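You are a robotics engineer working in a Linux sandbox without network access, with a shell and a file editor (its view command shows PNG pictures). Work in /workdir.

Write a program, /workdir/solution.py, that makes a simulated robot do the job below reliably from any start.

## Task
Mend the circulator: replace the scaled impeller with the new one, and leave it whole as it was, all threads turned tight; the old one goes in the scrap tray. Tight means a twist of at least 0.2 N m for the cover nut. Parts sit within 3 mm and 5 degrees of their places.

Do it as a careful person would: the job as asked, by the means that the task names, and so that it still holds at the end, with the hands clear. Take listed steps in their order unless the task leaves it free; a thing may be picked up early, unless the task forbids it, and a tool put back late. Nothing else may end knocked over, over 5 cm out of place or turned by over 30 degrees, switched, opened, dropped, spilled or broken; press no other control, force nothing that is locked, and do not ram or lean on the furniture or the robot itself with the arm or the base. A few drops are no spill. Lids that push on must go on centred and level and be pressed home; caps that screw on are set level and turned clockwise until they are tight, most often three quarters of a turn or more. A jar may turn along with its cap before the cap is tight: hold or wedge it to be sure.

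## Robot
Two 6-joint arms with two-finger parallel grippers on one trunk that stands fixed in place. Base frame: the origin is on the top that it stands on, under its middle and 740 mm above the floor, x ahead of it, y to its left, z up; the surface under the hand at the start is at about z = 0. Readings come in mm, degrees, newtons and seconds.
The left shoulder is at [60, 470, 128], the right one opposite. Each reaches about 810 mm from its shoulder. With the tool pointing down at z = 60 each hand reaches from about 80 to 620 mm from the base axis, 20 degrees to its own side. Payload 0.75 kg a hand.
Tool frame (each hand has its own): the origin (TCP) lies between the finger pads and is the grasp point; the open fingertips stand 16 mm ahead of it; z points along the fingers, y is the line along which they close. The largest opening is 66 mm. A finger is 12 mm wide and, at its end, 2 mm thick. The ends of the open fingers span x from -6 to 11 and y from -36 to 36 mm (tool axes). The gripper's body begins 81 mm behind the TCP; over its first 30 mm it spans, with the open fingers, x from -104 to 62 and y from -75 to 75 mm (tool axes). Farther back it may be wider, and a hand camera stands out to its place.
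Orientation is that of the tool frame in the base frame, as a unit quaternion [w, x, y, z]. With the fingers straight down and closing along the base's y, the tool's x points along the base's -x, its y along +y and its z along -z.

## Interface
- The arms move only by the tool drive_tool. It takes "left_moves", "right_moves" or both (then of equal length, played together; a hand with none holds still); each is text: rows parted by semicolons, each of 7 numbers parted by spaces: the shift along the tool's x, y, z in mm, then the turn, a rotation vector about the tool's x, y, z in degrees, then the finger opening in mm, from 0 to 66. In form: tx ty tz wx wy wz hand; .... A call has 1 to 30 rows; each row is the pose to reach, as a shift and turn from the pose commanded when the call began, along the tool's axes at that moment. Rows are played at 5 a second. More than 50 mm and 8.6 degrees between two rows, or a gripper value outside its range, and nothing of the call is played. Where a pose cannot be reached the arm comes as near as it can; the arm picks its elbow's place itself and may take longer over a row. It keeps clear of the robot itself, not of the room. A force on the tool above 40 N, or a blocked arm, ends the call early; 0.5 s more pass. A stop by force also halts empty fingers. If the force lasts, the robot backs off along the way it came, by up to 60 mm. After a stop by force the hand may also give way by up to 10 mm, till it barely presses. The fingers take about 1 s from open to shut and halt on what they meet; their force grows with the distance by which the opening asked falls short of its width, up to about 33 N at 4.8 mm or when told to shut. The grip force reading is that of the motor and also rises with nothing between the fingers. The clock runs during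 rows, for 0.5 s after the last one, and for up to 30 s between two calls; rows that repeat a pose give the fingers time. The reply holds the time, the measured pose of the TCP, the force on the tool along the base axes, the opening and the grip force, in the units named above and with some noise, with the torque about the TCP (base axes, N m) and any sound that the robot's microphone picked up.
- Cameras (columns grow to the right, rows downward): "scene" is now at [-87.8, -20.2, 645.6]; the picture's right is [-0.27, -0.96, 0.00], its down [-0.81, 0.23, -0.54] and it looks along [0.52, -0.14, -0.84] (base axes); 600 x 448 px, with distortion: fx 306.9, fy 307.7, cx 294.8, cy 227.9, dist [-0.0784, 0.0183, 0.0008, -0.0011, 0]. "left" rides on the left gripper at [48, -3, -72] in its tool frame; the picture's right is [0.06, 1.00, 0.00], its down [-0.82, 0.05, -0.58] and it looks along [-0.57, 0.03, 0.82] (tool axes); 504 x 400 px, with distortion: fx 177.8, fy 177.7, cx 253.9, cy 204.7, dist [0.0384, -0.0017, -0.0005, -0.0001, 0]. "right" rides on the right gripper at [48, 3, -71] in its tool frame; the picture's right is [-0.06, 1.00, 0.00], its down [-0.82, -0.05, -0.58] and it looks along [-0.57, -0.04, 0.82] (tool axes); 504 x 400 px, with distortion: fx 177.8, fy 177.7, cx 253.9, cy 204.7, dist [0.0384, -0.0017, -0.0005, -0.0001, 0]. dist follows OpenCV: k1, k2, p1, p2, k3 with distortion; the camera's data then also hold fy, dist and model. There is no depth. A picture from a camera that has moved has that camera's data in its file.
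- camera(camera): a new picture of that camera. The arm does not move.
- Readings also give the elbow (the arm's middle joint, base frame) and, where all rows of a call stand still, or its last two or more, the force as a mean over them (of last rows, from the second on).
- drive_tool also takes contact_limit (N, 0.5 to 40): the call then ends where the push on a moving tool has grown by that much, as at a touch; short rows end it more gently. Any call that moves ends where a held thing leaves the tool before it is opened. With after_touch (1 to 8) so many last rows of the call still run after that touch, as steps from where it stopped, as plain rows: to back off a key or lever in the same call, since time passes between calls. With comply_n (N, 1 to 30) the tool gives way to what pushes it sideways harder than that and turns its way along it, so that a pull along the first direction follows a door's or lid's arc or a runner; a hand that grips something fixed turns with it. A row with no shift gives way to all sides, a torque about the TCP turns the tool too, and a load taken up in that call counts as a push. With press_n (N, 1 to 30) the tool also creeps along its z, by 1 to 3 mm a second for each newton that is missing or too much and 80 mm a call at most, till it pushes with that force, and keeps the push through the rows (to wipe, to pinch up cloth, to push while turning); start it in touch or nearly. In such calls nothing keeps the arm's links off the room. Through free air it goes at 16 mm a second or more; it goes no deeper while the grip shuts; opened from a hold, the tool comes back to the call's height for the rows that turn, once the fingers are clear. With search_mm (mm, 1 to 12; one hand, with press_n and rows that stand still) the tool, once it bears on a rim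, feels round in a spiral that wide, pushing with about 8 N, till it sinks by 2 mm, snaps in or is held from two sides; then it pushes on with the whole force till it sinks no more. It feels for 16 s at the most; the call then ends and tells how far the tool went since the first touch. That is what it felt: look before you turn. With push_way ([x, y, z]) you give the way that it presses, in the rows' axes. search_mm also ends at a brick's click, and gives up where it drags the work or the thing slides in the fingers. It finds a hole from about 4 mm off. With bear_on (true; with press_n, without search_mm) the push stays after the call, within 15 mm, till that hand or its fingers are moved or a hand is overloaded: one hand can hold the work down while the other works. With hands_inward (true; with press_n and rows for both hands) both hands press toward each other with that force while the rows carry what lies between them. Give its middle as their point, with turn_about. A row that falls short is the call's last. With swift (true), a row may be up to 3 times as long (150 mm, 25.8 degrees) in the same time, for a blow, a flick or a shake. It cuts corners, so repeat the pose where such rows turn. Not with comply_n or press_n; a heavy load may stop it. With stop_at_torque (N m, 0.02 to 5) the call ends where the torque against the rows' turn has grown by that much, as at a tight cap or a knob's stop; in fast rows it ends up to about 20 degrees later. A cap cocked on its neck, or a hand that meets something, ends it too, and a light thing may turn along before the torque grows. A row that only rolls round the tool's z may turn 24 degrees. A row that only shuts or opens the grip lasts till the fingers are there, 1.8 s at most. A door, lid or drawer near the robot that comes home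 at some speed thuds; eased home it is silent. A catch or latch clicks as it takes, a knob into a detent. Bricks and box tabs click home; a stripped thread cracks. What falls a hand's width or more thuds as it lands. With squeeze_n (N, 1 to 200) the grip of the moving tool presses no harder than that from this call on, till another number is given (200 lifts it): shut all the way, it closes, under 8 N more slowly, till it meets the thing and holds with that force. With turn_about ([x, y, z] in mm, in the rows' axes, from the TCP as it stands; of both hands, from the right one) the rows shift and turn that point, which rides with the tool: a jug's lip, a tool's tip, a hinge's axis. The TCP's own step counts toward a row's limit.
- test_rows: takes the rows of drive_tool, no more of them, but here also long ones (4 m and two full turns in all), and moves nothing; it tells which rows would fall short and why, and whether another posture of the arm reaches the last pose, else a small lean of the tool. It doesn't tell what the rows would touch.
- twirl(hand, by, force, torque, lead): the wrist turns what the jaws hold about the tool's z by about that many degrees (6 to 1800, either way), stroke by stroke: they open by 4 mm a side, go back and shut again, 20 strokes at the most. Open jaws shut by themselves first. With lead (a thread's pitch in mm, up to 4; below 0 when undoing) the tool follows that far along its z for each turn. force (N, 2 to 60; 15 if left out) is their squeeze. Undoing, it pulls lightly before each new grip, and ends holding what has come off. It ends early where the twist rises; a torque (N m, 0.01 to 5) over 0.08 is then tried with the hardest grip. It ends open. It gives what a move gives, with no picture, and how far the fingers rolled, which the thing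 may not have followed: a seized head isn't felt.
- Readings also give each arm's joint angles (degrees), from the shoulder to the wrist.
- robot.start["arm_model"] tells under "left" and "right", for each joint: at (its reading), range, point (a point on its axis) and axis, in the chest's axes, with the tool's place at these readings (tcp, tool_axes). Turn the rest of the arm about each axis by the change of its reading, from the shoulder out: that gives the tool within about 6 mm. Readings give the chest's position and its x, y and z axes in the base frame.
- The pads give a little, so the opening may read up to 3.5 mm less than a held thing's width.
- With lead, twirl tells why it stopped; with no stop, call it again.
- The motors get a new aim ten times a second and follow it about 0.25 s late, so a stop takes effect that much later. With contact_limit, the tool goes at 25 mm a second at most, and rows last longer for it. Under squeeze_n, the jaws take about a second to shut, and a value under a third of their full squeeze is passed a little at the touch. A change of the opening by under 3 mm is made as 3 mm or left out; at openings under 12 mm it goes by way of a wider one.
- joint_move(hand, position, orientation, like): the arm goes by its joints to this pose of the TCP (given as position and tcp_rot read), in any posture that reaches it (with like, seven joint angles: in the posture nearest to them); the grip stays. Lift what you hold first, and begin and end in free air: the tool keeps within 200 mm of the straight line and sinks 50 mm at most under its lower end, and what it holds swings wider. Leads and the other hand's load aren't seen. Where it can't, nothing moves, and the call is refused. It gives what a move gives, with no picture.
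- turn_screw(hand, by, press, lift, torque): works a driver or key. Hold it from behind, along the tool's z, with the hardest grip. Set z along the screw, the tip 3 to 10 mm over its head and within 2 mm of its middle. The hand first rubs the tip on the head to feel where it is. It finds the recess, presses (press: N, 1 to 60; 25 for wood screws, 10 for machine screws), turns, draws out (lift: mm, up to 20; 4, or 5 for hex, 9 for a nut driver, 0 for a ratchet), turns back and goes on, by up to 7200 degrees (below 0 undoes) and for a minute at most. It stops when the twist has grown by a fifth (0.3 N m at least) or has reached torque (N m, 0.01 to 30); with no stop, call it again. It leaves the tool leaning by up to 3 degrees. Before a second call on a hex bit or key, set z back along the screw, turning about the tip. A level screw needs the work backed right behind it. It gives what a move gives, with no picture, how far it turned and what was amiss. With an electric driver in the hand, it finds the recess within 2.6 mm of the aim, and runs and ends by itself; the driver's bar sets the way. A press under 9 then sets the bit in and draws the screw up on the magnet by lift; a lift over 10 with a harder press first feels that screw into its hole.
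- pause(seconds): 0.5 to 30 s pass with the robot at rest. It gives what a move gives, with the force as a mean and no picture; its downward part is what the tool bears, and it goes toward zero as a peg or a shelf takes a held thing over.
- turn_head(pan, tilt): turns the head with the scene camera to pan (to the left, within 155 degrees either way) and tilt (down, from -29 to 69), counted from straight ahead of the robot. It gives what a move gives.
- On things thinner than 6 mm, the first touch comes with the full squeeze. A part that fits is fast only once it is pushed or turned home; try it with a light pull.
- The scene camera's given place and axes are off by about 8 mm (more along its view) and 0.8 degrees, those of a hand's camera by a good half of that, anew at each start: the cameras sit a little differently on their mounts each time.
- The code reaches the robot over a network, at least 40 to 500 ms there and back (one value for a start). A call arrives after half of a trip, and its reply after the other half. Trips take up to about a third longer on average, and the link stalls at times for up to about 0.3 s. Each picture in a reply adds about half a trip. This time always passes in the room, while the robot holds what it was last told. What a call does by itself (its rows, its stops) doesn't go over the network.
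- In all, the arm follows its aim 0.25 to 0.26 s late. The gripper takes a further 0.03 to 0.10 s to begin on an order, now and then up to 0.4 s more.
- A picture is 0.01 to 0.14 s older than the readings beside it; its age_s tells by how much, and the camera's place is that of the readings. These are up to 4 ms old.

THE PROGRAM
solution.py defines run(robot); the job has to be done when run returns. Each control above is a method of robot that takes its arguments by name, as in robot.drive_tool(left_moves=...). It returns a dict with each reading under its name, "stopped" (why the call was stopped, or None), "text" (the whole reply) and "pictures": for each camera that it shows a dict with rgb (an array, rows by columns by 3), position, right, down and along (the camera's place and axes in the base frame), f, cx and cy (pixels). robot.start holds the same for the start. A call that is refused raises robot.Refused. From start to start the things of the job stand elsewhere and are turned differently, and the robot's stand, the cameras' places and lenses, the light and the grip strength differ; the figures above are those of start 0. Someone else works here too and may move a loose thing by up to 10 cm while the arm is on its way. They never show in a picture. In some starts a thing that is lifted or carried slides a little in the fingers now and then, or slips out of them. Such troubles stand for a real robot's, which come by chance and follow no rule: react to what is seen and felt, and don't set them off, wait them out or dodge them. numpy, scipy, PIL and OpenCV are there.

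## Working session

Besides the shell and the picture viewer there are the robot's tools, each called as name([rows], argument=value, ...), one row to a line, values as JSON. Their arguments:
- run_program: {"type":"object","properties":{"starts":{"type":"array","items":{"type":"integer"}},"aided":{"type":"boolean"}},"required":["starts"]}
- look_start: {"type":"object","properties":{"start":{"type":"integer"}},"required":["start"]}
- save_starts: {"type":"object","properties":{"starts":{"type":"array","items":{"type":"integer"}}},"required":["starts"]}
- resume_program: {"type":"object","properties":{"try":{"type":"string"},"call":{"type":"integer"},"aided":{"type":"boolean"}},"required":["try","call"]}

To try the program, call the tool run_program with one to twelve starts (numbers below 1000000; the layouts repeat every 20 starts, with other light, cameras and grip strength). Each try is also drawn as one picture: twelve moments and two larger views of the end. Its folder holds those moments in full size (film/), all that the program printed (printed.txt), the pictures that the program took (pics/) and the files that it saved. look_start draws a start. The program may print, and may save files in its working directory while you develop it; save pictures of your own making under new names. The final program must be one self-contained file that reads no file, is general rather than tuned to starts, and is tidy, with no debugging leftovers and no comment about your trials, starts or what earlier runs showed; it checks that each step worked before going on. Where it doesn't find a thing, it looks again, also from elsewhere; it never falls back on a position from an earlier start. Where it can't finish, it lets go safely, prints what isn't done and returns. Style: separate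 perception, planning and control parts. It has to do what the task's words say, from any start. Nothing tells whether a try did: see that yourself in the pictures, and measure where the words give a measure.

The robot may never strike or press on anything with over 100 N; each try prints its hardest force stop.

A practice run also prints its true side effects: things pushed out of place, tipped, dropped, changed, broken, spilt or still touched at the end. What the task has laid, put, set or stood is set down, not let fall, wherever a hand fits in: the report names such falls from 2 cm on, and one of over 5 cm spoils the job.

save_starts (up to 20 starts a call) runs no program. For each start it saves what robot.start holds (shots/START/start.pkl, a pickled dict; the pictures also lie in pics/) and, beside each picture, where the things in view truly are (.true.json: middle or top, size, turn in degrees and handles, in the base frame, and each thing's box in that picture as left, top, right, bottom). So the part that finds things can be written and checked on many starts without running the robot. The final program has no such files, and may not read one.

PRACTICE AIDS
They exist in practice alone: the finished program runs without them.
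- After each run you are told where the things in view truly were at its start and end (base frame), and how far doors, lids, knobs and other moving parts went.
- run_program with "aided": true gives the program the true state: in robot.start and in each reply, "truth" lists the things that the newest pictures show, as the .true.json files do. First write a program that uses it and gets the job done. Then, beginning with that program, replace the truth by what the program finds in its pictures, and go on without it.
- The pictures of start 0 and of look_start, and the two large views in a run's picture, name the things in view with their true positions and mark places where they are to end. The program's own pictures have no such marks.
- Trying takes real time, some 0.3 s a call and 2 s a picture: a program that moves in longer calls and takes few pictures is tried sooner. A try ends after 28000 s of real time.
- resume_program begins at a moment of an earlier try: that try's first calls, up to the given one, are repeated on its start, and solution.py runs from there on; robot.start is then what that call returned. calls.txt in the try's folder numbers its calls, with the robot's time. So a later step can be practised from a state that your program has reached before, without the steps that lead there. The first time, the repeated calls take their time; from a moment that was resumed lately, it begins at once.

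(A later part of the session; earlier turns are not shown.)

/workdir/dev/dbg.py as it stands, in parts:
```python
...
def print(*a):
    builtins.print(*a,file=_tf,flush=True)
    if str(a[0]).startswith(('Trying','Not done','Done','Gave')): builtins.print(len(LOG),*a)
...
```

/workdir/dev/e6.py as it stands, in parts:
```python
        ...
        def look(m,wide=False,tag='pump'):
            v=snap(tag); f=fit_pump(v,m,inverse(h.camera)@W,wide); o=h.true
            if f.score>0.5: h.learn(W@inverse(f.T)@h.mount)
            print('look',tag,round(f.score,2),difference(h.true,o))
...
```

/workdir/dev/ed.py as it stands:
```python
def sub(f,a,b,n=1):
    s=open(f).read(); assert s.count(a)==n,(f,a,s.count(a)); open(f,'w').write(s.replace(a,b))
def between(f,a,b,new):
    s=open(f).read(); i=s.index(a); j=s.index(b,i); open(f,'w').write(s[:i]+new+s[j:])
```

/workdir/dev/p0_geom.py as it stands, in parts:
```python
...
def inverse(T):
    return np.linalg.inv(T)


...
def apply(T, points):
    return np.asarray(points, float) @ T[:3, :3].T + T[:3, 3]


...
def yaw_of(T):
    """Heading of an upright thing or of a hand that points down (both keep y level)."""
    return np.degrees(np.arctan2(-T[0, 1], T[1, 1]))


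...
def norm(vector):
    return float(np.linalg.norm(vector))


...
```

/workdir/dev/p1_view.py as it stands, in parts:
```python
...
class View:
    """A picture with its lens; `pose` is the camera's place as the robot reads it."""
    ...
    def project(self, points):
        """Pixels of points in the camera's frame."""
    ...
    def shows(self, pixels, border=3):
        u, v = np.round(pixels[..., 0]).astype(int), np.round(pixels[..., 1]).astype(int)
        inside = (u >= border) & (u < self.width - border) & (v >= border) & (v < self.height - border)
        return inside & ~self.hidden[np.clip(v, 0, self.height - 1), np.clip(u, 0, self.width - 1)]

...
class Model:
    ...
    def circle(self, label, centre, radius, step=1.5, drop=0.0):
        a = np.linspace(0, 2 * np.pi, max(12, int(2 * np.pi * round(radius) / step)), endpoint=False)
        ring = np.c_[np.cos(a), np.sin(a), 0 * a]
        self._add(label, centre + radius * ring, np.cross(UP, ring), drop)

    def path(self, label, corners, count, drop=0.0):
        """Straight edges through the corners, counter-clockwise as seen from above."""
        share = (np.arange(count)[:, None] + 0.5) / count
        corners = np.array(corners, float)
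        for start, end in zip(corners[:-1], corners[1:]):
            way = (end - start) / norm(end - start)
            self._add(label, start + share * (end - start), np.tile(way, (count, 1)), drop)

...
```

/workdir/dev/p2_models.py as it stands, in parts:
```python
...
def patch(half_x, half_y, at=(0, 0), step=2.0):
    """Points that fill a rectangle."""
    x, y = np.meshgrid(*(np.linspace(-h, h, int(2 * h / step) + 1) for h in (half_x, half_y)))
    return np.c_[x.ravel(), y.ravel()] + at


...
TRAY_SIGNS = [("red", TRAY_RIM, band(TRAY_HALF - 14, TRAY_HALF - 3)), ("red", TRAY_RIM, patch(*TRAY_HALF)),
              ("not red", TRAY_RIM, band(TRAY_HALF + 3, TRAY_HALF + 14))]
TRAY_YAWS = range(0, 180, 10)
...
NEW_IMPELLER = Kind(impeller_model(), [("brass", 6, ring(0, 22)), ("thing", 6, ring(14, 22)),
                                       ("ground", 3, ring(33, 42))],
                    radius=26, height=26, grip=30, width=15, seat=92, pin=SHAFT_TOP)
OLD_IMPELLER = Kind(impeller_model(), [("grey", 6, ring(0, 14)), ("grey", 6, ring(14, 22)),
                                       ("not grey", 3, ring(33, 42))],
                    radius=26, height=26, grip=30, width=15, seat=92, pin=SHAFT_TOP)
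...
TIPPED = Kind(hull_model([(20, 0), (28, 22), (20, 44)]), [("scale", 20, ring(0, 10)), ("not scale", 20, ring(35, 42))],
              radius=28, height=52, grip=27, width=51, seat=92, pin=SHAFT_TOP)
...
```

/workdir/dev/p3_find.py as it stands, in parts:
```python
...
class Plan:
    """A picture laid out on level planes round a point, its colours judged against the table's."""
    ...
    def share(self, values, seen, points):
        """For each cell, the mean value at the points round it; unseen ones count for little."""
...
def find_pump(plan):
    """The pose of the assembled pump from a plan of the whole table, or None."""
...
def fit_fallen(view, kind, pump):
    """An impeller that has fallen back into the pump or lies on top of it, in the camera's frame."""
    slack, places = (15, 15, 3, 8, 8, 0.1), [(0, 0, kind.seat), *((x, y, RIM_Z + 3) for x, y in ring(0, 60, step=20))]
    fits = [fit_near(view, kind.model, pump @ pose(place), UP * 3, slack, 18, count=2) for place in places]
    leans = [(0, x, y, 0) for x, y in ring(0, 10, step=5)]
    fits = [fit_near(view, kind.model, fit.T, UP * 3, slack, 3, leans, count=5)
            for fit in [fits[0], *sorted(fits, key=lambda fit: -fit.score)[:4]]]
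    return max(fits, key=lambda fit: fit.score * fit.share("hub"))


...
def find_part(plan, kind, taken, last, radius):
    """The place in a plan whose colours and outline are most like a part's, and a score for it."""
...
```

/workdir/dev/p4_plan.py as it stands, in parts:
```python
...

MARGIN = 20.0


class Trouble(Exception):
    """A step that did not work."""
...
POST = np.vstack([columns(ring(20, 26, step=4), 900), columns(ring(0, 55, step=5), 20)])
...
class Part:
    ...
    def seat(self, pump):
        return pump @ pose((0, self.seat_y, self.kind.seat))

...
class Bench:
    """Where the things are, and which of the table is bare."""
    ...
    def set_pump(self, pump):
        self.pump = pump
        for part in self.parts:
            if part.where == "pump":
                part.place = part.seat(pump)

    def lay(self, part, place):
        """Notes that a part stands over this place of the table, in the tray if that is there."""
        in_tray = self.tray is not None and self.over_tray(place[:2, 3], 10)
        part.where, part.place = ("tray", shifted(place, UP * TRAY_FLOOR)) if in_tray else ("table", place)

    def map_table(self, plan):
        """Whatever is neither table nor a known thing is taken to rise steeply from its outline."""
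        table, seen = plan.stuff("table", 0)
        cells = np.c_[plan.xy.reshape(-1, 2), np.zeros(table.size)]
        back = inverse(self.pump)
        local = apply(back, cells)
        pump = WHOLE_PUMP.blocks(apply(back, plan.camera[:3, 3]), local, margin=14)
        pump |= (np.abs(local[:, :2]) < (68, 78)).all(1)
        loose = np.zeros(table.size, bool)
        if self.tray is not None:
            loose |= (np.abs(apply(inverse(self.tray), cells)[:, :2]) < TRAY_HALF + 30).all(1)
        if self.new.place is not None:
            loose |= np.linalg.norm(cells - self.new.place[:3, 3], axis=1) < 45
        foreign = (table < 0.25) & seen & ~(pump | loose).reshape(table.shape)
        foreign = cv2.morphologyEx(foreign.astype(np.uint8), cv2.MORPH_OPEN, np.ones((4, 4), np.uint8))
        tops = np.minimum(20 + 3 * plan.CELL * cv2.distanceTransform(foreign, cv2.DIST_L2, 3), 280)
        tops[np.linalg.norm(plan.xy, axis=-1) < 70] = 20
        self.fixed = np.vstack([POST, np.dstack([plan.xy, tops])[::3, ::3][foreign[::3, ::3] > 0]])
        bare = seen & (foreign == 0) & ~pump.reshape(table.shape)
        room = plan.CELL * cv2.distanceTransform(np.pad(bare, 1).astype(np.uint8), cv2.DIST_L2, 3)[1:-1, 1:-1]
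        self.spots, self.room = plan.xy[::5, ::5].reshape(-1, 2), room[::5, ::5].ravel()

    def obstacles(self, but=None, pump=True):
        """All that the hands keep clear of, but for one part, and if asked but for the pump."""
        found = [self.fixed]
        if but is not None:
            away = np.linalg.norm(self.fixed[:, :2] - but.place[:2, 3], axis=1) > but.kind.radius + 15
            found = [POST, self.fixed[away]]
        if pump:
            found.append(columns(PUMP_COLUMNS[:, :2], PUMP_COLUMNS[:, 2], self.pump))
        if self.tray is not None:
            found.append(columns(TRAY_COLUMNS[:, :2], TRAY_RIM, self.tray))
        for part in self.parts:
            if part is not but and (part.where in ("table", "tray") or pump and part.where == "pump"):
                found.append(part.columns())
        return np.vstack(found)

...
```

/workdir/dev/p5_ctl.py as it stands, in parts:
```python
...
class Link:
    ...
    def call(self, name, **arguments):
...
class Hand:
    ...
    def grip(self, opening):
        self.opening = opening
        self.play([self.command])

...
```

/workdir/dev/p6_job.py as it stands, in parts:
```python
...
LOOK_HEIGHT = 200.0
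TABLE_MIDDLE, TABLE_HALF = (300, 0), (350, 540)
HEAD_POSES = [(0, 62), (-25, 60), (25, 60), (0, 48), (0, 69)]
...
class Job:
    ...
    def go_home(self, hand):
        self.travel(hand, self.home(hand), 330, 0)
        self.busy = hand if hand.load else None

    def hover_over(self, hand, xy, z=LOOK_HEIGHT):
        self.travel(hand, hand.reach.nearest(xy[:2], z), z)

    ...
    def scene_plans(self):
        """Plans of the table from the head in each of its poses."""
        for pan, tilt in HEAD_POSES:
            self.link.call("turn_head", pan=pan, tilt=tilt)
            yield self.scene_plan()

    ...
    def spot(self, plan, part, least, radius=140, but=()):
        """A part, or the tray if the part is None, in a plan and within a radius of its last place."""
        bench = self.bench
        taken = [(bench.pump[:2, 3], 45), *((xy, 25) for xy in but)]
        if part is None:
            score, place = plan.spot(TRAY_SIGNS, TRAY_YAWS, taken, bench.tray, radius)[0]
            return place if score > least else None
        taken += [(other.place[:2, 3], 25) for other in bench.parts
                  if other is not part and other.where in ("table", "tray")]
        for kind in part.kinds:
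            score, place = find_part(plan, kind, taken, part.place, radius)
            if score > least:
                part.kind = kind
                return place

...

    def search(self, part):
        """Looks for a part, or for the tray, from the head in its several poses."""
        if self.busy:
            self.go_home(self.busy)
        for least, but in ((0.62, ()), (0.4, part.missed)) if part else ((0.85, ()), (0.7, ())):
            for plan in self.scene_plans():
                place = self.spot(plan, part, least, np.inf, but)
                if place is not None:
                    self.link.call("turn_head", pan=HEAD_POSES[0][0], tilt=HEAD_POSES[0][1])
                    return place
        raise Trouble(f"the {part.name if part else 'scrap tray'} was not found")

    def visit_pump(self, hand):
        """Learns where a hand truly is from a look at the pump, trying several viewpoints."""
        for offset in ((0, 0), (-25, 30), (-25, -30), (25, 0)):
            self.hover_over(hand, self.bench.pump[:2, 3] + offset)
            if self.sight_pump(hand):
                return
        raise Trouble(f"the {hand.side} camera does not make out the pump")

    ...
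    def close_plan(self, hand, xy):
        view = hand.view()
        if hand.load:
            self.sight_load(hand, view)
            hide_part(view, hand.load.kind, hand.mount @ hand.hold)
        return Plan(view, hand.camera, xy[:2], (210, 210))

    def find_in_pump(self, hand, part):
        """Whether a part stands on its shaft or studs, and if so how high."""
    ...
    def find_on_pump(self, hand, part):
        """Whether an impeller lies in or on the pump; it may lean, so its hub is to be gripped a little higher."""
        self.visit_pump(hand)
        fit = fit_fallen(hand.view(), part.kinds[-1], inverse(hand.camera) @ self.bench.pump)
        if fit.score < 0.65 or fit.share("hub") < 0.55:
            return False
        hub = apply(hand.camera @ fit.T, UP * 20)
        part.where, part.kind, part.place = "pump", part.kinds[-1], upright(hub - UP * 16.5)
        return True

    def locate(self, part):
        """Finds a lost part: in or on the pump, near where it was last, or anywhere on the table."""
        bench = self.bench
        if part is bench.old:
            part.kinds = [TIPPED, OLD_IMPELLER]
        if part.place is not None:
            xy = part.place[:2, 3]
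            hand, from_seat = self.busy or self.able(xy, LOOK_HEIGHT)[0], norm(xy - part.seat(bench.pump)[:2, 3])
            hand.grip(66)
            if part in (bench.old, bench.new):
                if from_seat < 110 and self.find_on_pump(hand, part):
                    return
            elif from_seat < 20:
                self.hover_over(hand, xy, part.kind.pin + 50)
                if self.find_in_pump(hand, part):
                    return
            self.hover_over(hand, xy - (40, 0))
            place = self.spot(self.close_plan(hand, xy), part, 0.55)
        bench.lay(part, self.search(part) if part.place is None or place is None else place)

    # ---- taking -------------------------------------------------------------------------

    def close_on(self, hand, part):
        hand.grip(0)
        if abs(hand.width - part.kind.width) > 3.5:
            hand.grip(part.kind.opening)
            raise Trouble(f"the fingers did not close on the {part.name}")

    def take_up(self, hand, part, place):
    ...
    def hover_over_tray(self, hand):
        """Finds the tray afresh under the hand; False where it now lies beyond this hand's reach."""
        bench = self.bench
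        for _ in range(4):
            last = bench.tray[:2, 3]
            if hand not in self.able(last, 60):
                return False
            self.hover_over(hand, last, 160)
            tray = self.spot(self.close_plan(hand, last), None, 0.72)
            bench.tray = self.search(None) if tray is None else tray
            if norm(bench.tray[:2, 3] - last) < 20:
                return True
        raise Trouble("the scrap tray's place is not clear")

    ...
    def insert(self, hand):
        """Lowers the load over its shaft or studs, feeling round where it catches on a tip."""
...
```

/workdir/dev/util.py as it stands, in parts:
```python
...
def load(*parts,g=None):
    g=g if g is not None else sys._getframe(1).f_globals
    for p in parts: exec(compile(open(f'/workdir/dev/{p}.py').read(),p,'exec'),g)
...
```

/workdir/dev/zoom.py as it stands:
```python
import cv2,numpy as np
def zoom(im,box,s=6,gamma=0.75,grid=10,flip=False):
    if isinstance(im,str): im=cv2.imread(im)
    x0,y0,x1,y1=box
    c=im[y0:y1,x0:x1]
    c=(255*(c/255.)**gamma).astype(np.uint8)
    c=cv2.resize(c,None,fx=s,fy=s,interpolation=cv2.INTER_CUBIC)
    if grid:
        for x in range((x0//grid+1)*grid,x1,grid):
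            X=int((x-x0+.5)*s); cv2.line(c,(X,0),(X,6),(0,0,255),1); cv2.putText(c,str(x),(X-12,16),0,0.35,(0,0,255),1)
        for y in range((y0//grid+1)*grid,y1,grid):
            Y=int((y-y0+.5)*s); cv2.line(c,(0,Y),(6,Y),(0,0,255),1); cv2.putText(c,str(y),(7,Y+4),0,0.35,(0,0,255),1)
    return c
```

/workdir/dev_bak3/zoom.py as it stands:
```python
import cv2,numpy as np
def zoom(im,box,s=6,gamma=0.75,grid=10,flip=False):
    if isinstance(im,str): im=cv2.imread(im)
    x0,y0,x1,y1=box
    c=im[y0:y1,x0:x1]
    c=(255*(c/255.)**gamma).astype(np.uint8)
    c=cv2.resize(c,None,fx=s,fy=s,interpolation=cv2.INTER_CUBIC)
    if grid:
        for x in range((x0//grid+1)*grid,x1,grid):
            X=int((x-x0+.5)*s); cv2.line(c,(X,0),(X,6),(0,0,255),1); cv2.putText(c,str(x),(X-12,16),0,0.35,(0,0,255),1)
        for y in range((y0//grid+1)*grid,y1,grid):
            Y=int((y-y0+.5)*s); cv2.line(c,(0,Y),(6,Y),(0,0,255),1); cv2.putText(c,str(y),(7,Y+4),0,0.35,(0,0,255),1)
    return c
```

View /workdir/tmp/m.png

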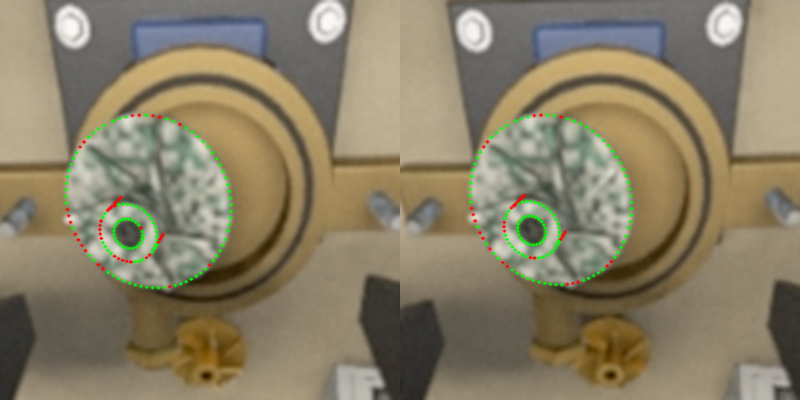

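```bash
cd /workdir && python3 - <<'E'
import sys; sys.path.insert(0,'dev')
from ed import *
sub('dev/p3_find.py','fit.score * fit.share("hub")','fit.score * fit.share("bore")')
f='dev/p6_job.py'
sub(f,'fit.score < 0.65 or fit.share("hub") < 0.55','fit.score < 0.6 or fit.share("bore") < 0.6')
between(f,'    def search(self','    def visit_pump','''    def search(self, part, least, but=()):
        """Looks for a part, or for the tray, from the head in its several poses."""
        if self.busy:
            self.go_home(self.busy)
        for plan in self.scene_plans():
            place = self.spot(plan, part, least, np.inf, but)
            if place is not None:
                self.link.call("turn_head", pan=HEAD_POSES[0][0], tilt=HEAD_POSES[0][1])
                return place

    def search_tray(self):
        for least in (0.85, 0.7):
            place = self.search(None, least)
            if place is not None:
                return place
        raise Trouble("the scrap tray was not found")

    def search_round(self, part, xy, offsets, radius):
        """Looks for a part from a hand at several places round a point."""
        for there in xy + np.array(offsets):
            able = self.able(there, LOOK_HEIGHT)
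            hand = self.busy if self.busy in able else able[0]
            hand.grip(66)
            self.hover_over(hand, there)
            place = self.spot(self.close_plan(hand, there), part, 0.52, radius)
            if place is not None:
                return place

''')
between(f,'    def locate(self','    # ---- taking','''    def fell_on_pump(self, part):
        """Whether a part that was lost near the pump lies in or on it."""
        xy = part.place[:2, 3]
        hand, from_seat = self.busy or self.able(xy, LOOK_HEIGHT)[0], norm(xy - part.seat(self.bench.pump)[:2, 3])
        hand.grip(66)
        if part in (self.bench.old, self.bench.new):
            return from_seat < 110 and self.find_on_pump(hand, part)
        if from_seat < 20:
            self.hover_over(hand, xy, part.kind.pin + 50)
        return from_seat < 20 and self.find_in_pump(hand, part)

    def searches(self, part):
        """What is found near a part's last place, from the head, all round the pump, and on a lenient last look."""
        if part.place is not None:
            yield self.search_round(part, part.place[:2, 3], [(-40, 0), (0, 0), (40, 0)], 140)
        yield self.search(part, 0.62)
        yield self.search_round(part, self.bench.pump[:2, 3], [(-110, 0), (20, 110), (110, 0), (20, -110)], np.inf)
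        yield self.search(part, 0.4, part.missed)

    def locate(self, part):
        """Finds a lost part."""
        if part is self.bench.old:
            part.kinds = [TIPPED, OLD_IMPELLER]
        if part.place is None or not self.fell_on_pump(part):
            place = next((place for place in self.searches(part) if place is not None), None)
            if place is None:
                raise Trouble(f"the {part.name} was not found")
            self.bench.lay(part, place)

''')
sub(f,'self.search(None) if tray is None else tray','self.search_tray() if tray is None else tray')
sub(f,'bench.tray = self.search(None)\n','bench.tray = self.search_tray()\n')
sub(f,'''        taken = [(bench.pump[:2, 3], 45), *((xy, 25) for xy in but)]
''','''        taken = [(bench.pump[:2, 3], 45), *((xy, 25) for xy in but)]
''')
sub(f,'''        taken += [(other.place[:2, 3], 25) for other in bench.parts
''','''        taken += [(xy, 35) for xy in bench.fixed[bench.fixed[:, 2] > TALL][::2, :2]]
        taken += [(other.place[:2, 3], 25) for other in bench.parts
''')
f='dev/p4_plan.py'
sub(f,'''MARGIN = 20.0
''','''MARGIN = 20.0
TALL = 125.0
''')
sub(f,'''        if but is not None:
            away = np.linalg.norm(self.fixed[:, :2] - but.place[:2, 3], axis=1) > but.kind.radius + 15
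            found = [POST, self.fixed[away]]
''','''        if but is not None:
            distance = np.linalg.norm(self.fixed[:, :2] - but.place[:2, 3], axis=1) - but.kind.radius
            if self.fixed[distance < 40, 2].max(initial=0) < TALL:
                found = [self.fixed[distance > 15]]
''')
sub(f,'''        """All that the hands keep clear of, but for one part, and if asked but for the pump."""
''','''        """All that the hands keep clear of, but for one part, and if asked but for the pump. A small
        unknown thing at the part's place is the part itself."""
''')
E
python3 - <<'E'
import sys; sys.path.insert(0,'/workdir/dev')
from util import *
load('p0_geom','p1_view','p2_models','p3_find','p4_plan','p5_ctl','p6_job')
ims=[]
for run in ('029_start3016','029_start3005','029_start3009'):
    L=pickle.load(open(f'/workdir/runs/{run}/log.pkl','rb')); r=next(r for n,k,r in L if n=='camera' and 'scene' in r['pictures'])
    v=View(r['pictures']['scene']); plan=Plan(v,v.pose,TABLE_MIDDLE,TABLE_HALF); b=Bench(); b.set_pump(find_pump(plan))
    b.tray=plan.spot(TRAY_SIGNS,TRAY_YAWS)[0][1]; b.map_table(plan)
    im=cv2.resize(v.rgb[:,:,::-1],None,fx=1,fy=1).copy()
    for p in b.fixed:
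        u=v.project(apply(inverse(v.pose),(p[0],p[1],0))).astype(int); cv2.circle(im,tuple(map(int,u)),1,(0,0,255) if p[2]>TALL else (0,255,0),-1)
    print(len(b.fixed),(b.fixed[:,2]>TALL).sum()); ims.append(cv2.resize(im,(510,381)))
cv2.imwrite('/workdir/tmp/m.png',np.hstack(ims))
E
```

```text
3669 1377
2657 1054
2512 832
```

View /workdir/tmp/m.png

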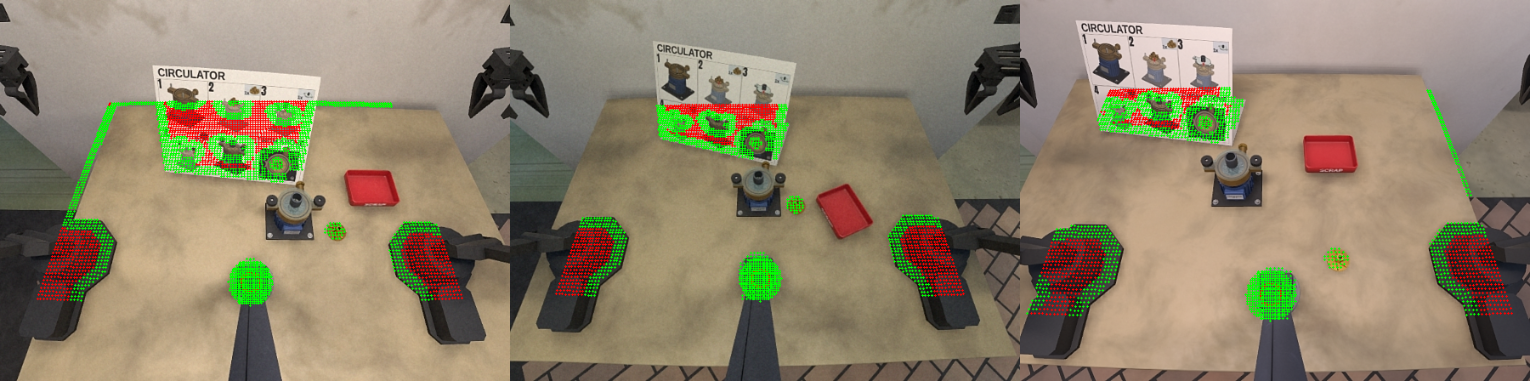

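```bash
cd /workdir && python3 - <<'E'
import sys; sys.path.insert(0,'dev')
from ed import *
f='dev/p6_job.py'
sub(f,'''        taken += [(xy, 35) for xy in bench.fixed[bench.fixed[:, 2] > TALL][::2, :2]]
''','')
sub(f,'def search_round(self, part, xy, offsets, radius):','def search_round(self, part, xy, offsets, radius=np.inf, but=()):')
sub(f,'part, 0.52, radius)','part, 0.52, radius, but)')
sub(f,'''        yield self.search_round(part, self.bench.pump[:2, 3], [(-110, 0), (20, 110), (110, 0), (20, -110)], np.inf)
''','''        sides = [(-110, 0), (20, 110), (110, 0), (20, -110)]
        yield self.search_round(part, self.bench.pump[:2, 3], sides, but=part.missed)
''')
f='dev/p4_plan.py'
sub(f,'''TALL = 125.0
''','')
sub(f,'< TALL:','< 125:')
sub(f,'''        tops = np.minimum(20''','''        _, patches, sizes, _ = cv2.connectedComponentsWithStats(1 - foreign)
        foreign[sizes[patches, cv2.CC_STAT_AREA] < (90 / plan.CELL) ** 2] = 1
        tops = np.minimum(20''')
sub(f,'''is taken to rise steeply from its outline."""''','''is taken to rise steeply from its outer outline."""''')
E
cat > dev/r12.py <<'E'
import sys; sys.path.insert(0,'/workdir/dev')
from util import *
load('p0_geom','p1_view','p2_models','p3_find','p4_plan','p5_ctl','p6_job')
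ims=[]
def pic(path):
    j=json.load(open(path+'.json')); j['rgb']=cv2.imread(path+'.png')[:,:,::-1]; return j
for d in sorted(glob.glob('/workdir/runs/01[56]_*'),key=lambda d:int(d.split('start')[1])%20):
    v=View(pic(sorted(glob.glob(d+'/pics/*scene.png'))[1][:-4])); plan=Plan(v,v.pose,TABLE_MIDDLE,TABLE_HALF); b=Bench(); b.set_pump(find_pump(plan))
    b.tray=plan.spot(TRAY_SIGNS,TRAY_YAWS)[0][1]; b.new.place=find_part(plan,NEW_IMPELLER,[(b.pump[:2,3],45)],None,np.inf)[1]; b.map_table(plan)
    im=v.rgb[:,:,::-1].copy()
    for p in b.fixed:
        u=v.project(apply(inverse(v.pose),(p[0],p[1],0))).astype(int); cv2.circle(im,tuple(map(int,u)),1,(0,0,255) if p[2]>125 else (0,255,0),-1)
    ims.append(cv2.putText(cv2.resize(im[40:400],(330,198),interpolation=cv2.INTER_AREA),str(int(d.split('start')[1])%20),(5,190),0,0.6,(0,255,255),2))
cv2.imwrite('/workdir/tmp/m.png',np.vstack([np.hstack(ims[i:i+4]) for i in range(0,20,4)]))
E
python3 dev/r12.py
```

```text
(no output)
```

View /workdir/tmp/m.png

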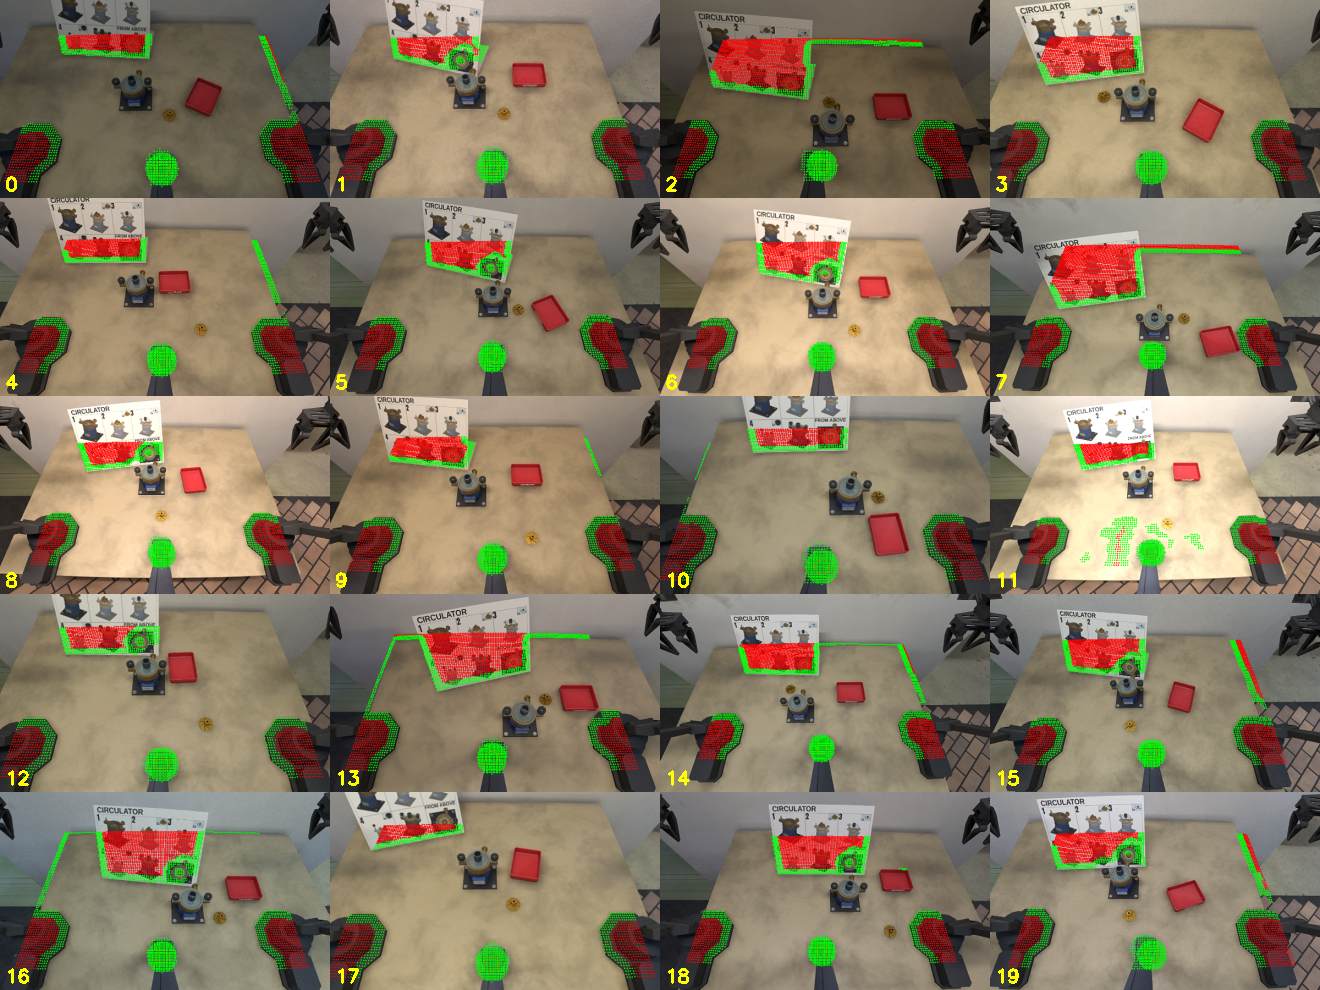

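```bash
cd /workdir && cat > dev/r13.py <<'E'
import sys; sys.path.insert(0,'/workdir/dev')
from util import *
load('p0_geom','p1_view','p2_models','p3_find','p4_plan','p5_ctl','p6_job')
def pic(path):
    j=json.load(open(path+'.json')); j['rgb']=cv2.imread(path+'.png')[:,:,::-1]; return j
rows=[]
seen_=set()
for f in sorted(glob.glob('/workdir/runs/*/pics/000_scene.png')+glob.glob('/workdir/shots/*/pics/*scene.png')):
    key=f.split('/')[3].split('start')[-1]
    if key in seen_: continue
    seen_.add(key)
    v=View(pic(f[:-4])); px=v.project(apply(inverse(v.pose),np.pad(patch(150,250,(150,0),10),((0,0),(0,1))))); px=px[v.shows(px)].astype(int); c=v.rgb[px[:,1],px[:,0]]
    rows.append(((c[:,0]>=250).mean().round(2),(c[:,1]>=250).mean().round(2),key,np.median(c,0),np.percentile(c,95,axis=0)))
rows.sort(key=lambda r:-r[3][0]); print(len(rows))
for r in rows[:8]+rows[-3:]: print(*r)
v=View(pic(sorted(glob.glob('/workdir/runs/015_start41711/pics/*scene.png'))[1][:-4]))
for xy in ((60,100),(100,100),(150,130),(200,250),(300,-300),(520,200)):
    p=v.project(apply(inverse(v.pose),(*xy,0))).astype(int); print(xy,v.rgb[p[1]-2:p[1]+3,p[0]-2:p[0]+3].mean((0,1)))
E
python3 dev/r13.py
```

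```text
94
0.77 0.14 41711 [254. 236. 194.] [255. 254. 211.]
0.06 0.0 52308 [233. 199. 158.] [250. 216. 173.]
0.04 0.0 2203 [222. 195. 155.] [246. 214. 172.]
0.0 0.0 41906 [218. 187. 147.] [240. 208. 164.]
0.0 0.0 14 [202. 176. 140.] [223. 194. 155.]
0.0 0.0 60011 [199. 175. 139.] [214. 188. 150.]
0.0 0.0 73202 [197. 178. 140.] [222. 200. 157.]
0.0 0.0 2001 [193. 183. 161.] [207. 196. 174.]
0.0 0.0 3012 [127. 116.  95.] [138. 126. 104.]
0.0 0.0 41502 [105.  90.  67.] [116. 101.  75.]
0.0 0.0 41000 [103.  94.  75.] [114. 105.  85.]
(60, 100) [254.72 254.56 213.76]
(100, 100) [254.8  253.84 209.68]
(150, 130) [254.72 249.84 205.44]
(200, 250) [254.44 243.28 197.12]
(300, -300) [251.92 227.28 185.  ]
(520, 200) [76.68 81.   95.96]
```

```bash
cd /workdir && cat > dev/r14.py <<'E'
import sys; sys.path.insert(0,'/workdir/dev')
from util import *
load('p0_geom','p1_view','p2_models','p3_find','p4_plan','p5_ctl','p6_job')
ims=[]
def pic(path):
    j=json.load(open(path+'.json')); j['rgb']=cv2.imread(path+'.png')[:,:,::-1]; return j
for d in ('015_start41711','016_start52308','015_start41906','019_start73202'):
  P=pic(sorted(glob.glob(f'/workdir/runs/{d}/pics/*scene.png'))[1][:-4]); raw=P['rgb'].astype(float); v=View(P)
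  px=v.project(apply(inverse(v.pose),np.pad(patch(150,250,(150,0),10),((0,0),(0,1))))); px=px[v.shows(px)].astype(int); g=np.median(raw[px[:,1],px[:,0],1])
  ref=None
  for G in (g,245,260,280):
    P['rgb']=np.clip(raw*G/g,0,255).astype(np.uint8); v=View(P); plan=Plan(v,v.pose,TABLE_MIDDLE,TABLE_HALF); b=Bench(); pump=find_pump(plan)
    im=v.rgb[:,:,::-1].copy()
    if pump is None: print(d,G,'no pump')
    else:
        b.set_pump(pump); ts,b.tray=plan.spot(TRAY_SIGNS,TRAY_YAWS)[0]; ns,b.new.place=find_part(plan,NEW_IMPELLER,[(b.pump[:2,3],45)],None,np.inf); b.map_table(plan)
        print(d,G,plan.table,pump[:2,3].round(),round(yaw_of(pump)),'tray',round(ts,2),'new',round(ns,2),b.new.place is not None and b.new.place[:2,3].round())
        for p in b.fixed:
            u=v.project(apply(inverse(v.pose),(p[0],p[1],0))).astype(int); cv2.circle(im,tuple(map(int,u)),1,(0,0,255) if p[2]>125 else (0,200,0),-1)
    ims.append(cv2.resize(im[40:400],(330,198),interpolation=cv2.INTER_AREA))
cv2.imwrite('/workdir/tmp/m.png',np.vstack([np.hstack(ims[i:i+4]) for i in range(0,16,4)]))
E
python3 dev/r14.py
```

```text
015_start41711 238.0 [ 5.39  0.1  -0.2 ] [316.  63.] 1 tray 0.94 new 0.66 [125. -67.]
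015_start41711 245 [ 5.41  0.1  -0.2 ] [316.  63.] 1 tray 0.94 new 0.59 [125. -67.]
015_start41711 260 [ 5.43  0.1  -0.21] [316.  63.] 1 tray 0.94 new 0.38 [586.  65.]
015_start41711 280 [ 5.53  0.   -0.11] [316.  63.] 1 tray 0.95 new 0.69 [125. -67.]
016_start52308 203.0 [ 5.26  0.16 -0.23] [332.  54.] 0 tray 0.94 new 0.76 [166.   4.]
016_start52308 245 [ 5.38  0.15 -0.24] [332.  54.] 0 tray 0.94 new 0.6 [167.   4.]
016_start52308 260 [ 5.49  0.01 -0.22] [332.  54.] 0 tray 0.91 new 0.75 [166.   4.]
016_start52308 280 [ 5.5   0.   -0.21] [332.  54.] 0 tray 0.93 new 0.74 [167.   4.]
015_start41906 188.0 [ 5.16  0.15 -0.25] [222.  -1.] 0 tray 0.93 new 0.77 [ 108. -137.]
015_start41906 245 [ 5.35  0.15 -0.26] [222.  -1.] 0 tray 0.95 new 0.33 [406. -18.]
015_start41906 260 [ 5.37  0.15 -0.27] [222.  -1.] 0 tray 0.95 new 0.31 [406. -18.]
015_start41906 280 no pump
019_start73202 177.0 [ 5.14  0.1  -0.24] [119. -46.] 0 tray 0.96 new 0.66 [245. -44.]
019_start73202 245 [ 5.42  0.09 -0.25] [120. -46.] 0 tray 0.96 new 0.63 [245. -44.]
019_start73202 260 no pump
019_start73202 280 no pump
```

View /workdir/tmp/m.png

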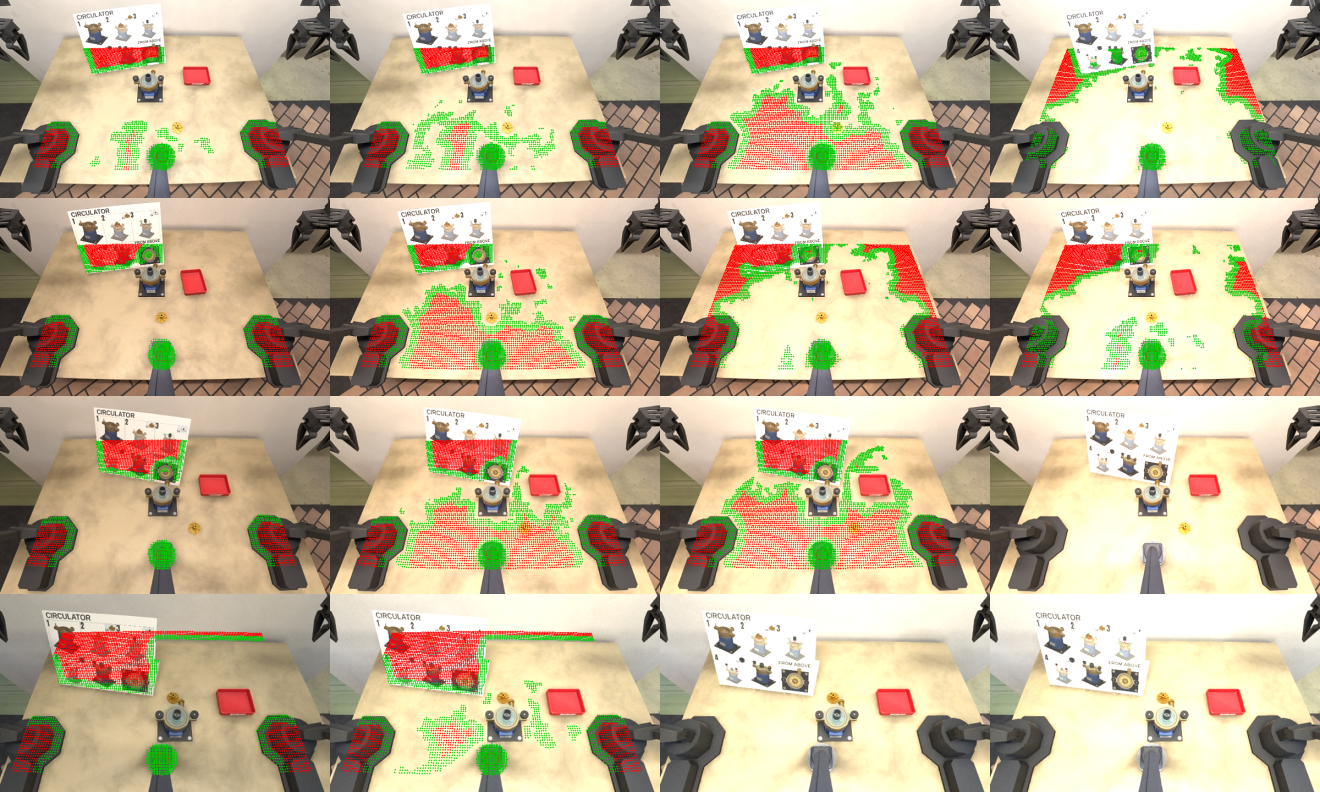

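```bash
cd /workdir; ls; ls dev; wc -l dev/p*.py; cat dev/final.sh; cat dev/mk.sh
```

```text
__pycache__
dev
dev_bak3
dev_bak4
pics
runs
shots
solution.py
start0
tmp
ba0.py
ba1.py
base.py
c1.py
c2.py
c3.py
d2.py
d3.py
d4.py
dbg.py
dims.py
drop.py
e1.py
e2.py
e3.py
e4.py
e5.py
e6.py
ed.py
final.sh
g1.py
joint.py
lg.py
lp.py
mk.sh
mont.py
moves.py
n1.py
n2.py
n3.py
old_ctl.py
p0_geom.py
p1_view.py
p2_models.py
p3_find.py
p4_plan.py
p5_ctl.py
p6_job.py
pl.py
r1.py
r10.py
r11.py
r12.py
r13.py
r14.py
r2.py
r3.py
r4.py
r5.py
r6.py
r7.py
r8.py
r9.py
slides.py
solution_v1.py
solution_v2.py
t1.py
t10.py
t11.py
t2.py
t3.py
t4.py
t5.py
t6.py
t7.py
t8.py
t9.py
tip.py
tw.py
tw2.py
util.py
v1.py
v2.py
v3.py
v4.py
v5.py
zoom.py
   94 dev/p0_geom.py
  244 dev/p1_view.py
  174 dev/p2_models.py
  266 dev/p3_find.py
  261 dev/p4_plan.py
  212 dev/p5_ctl.py
  618 dev/p6_job.py
   14 dev/pl.py
 1883 total
cd /workdir; python3 - <<'P'
import glob,re
parts=[''.join(l for l in open(f) if '#DBG' not in l).strip('\n') for f in sorted(glob.glob('dev/p[0-9]_*.py'))]
open('solution.py','w').write('\n\n\n'.join(parts)+'\n')
P
python3 -m py_compile solution.py; wc -l solution.py; awk 'length>120{print FILENAME": "FNR": "length}' solution.py; python3 -m pyflakes solution.py 2>/dev/null
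cd /workdir; cat dev/p[0-9]_*.py dev/dbg.py $( [ -n "$1" ] && echo dev/$1.py ) > solution.py; python3 -m py_compile solution.py
```

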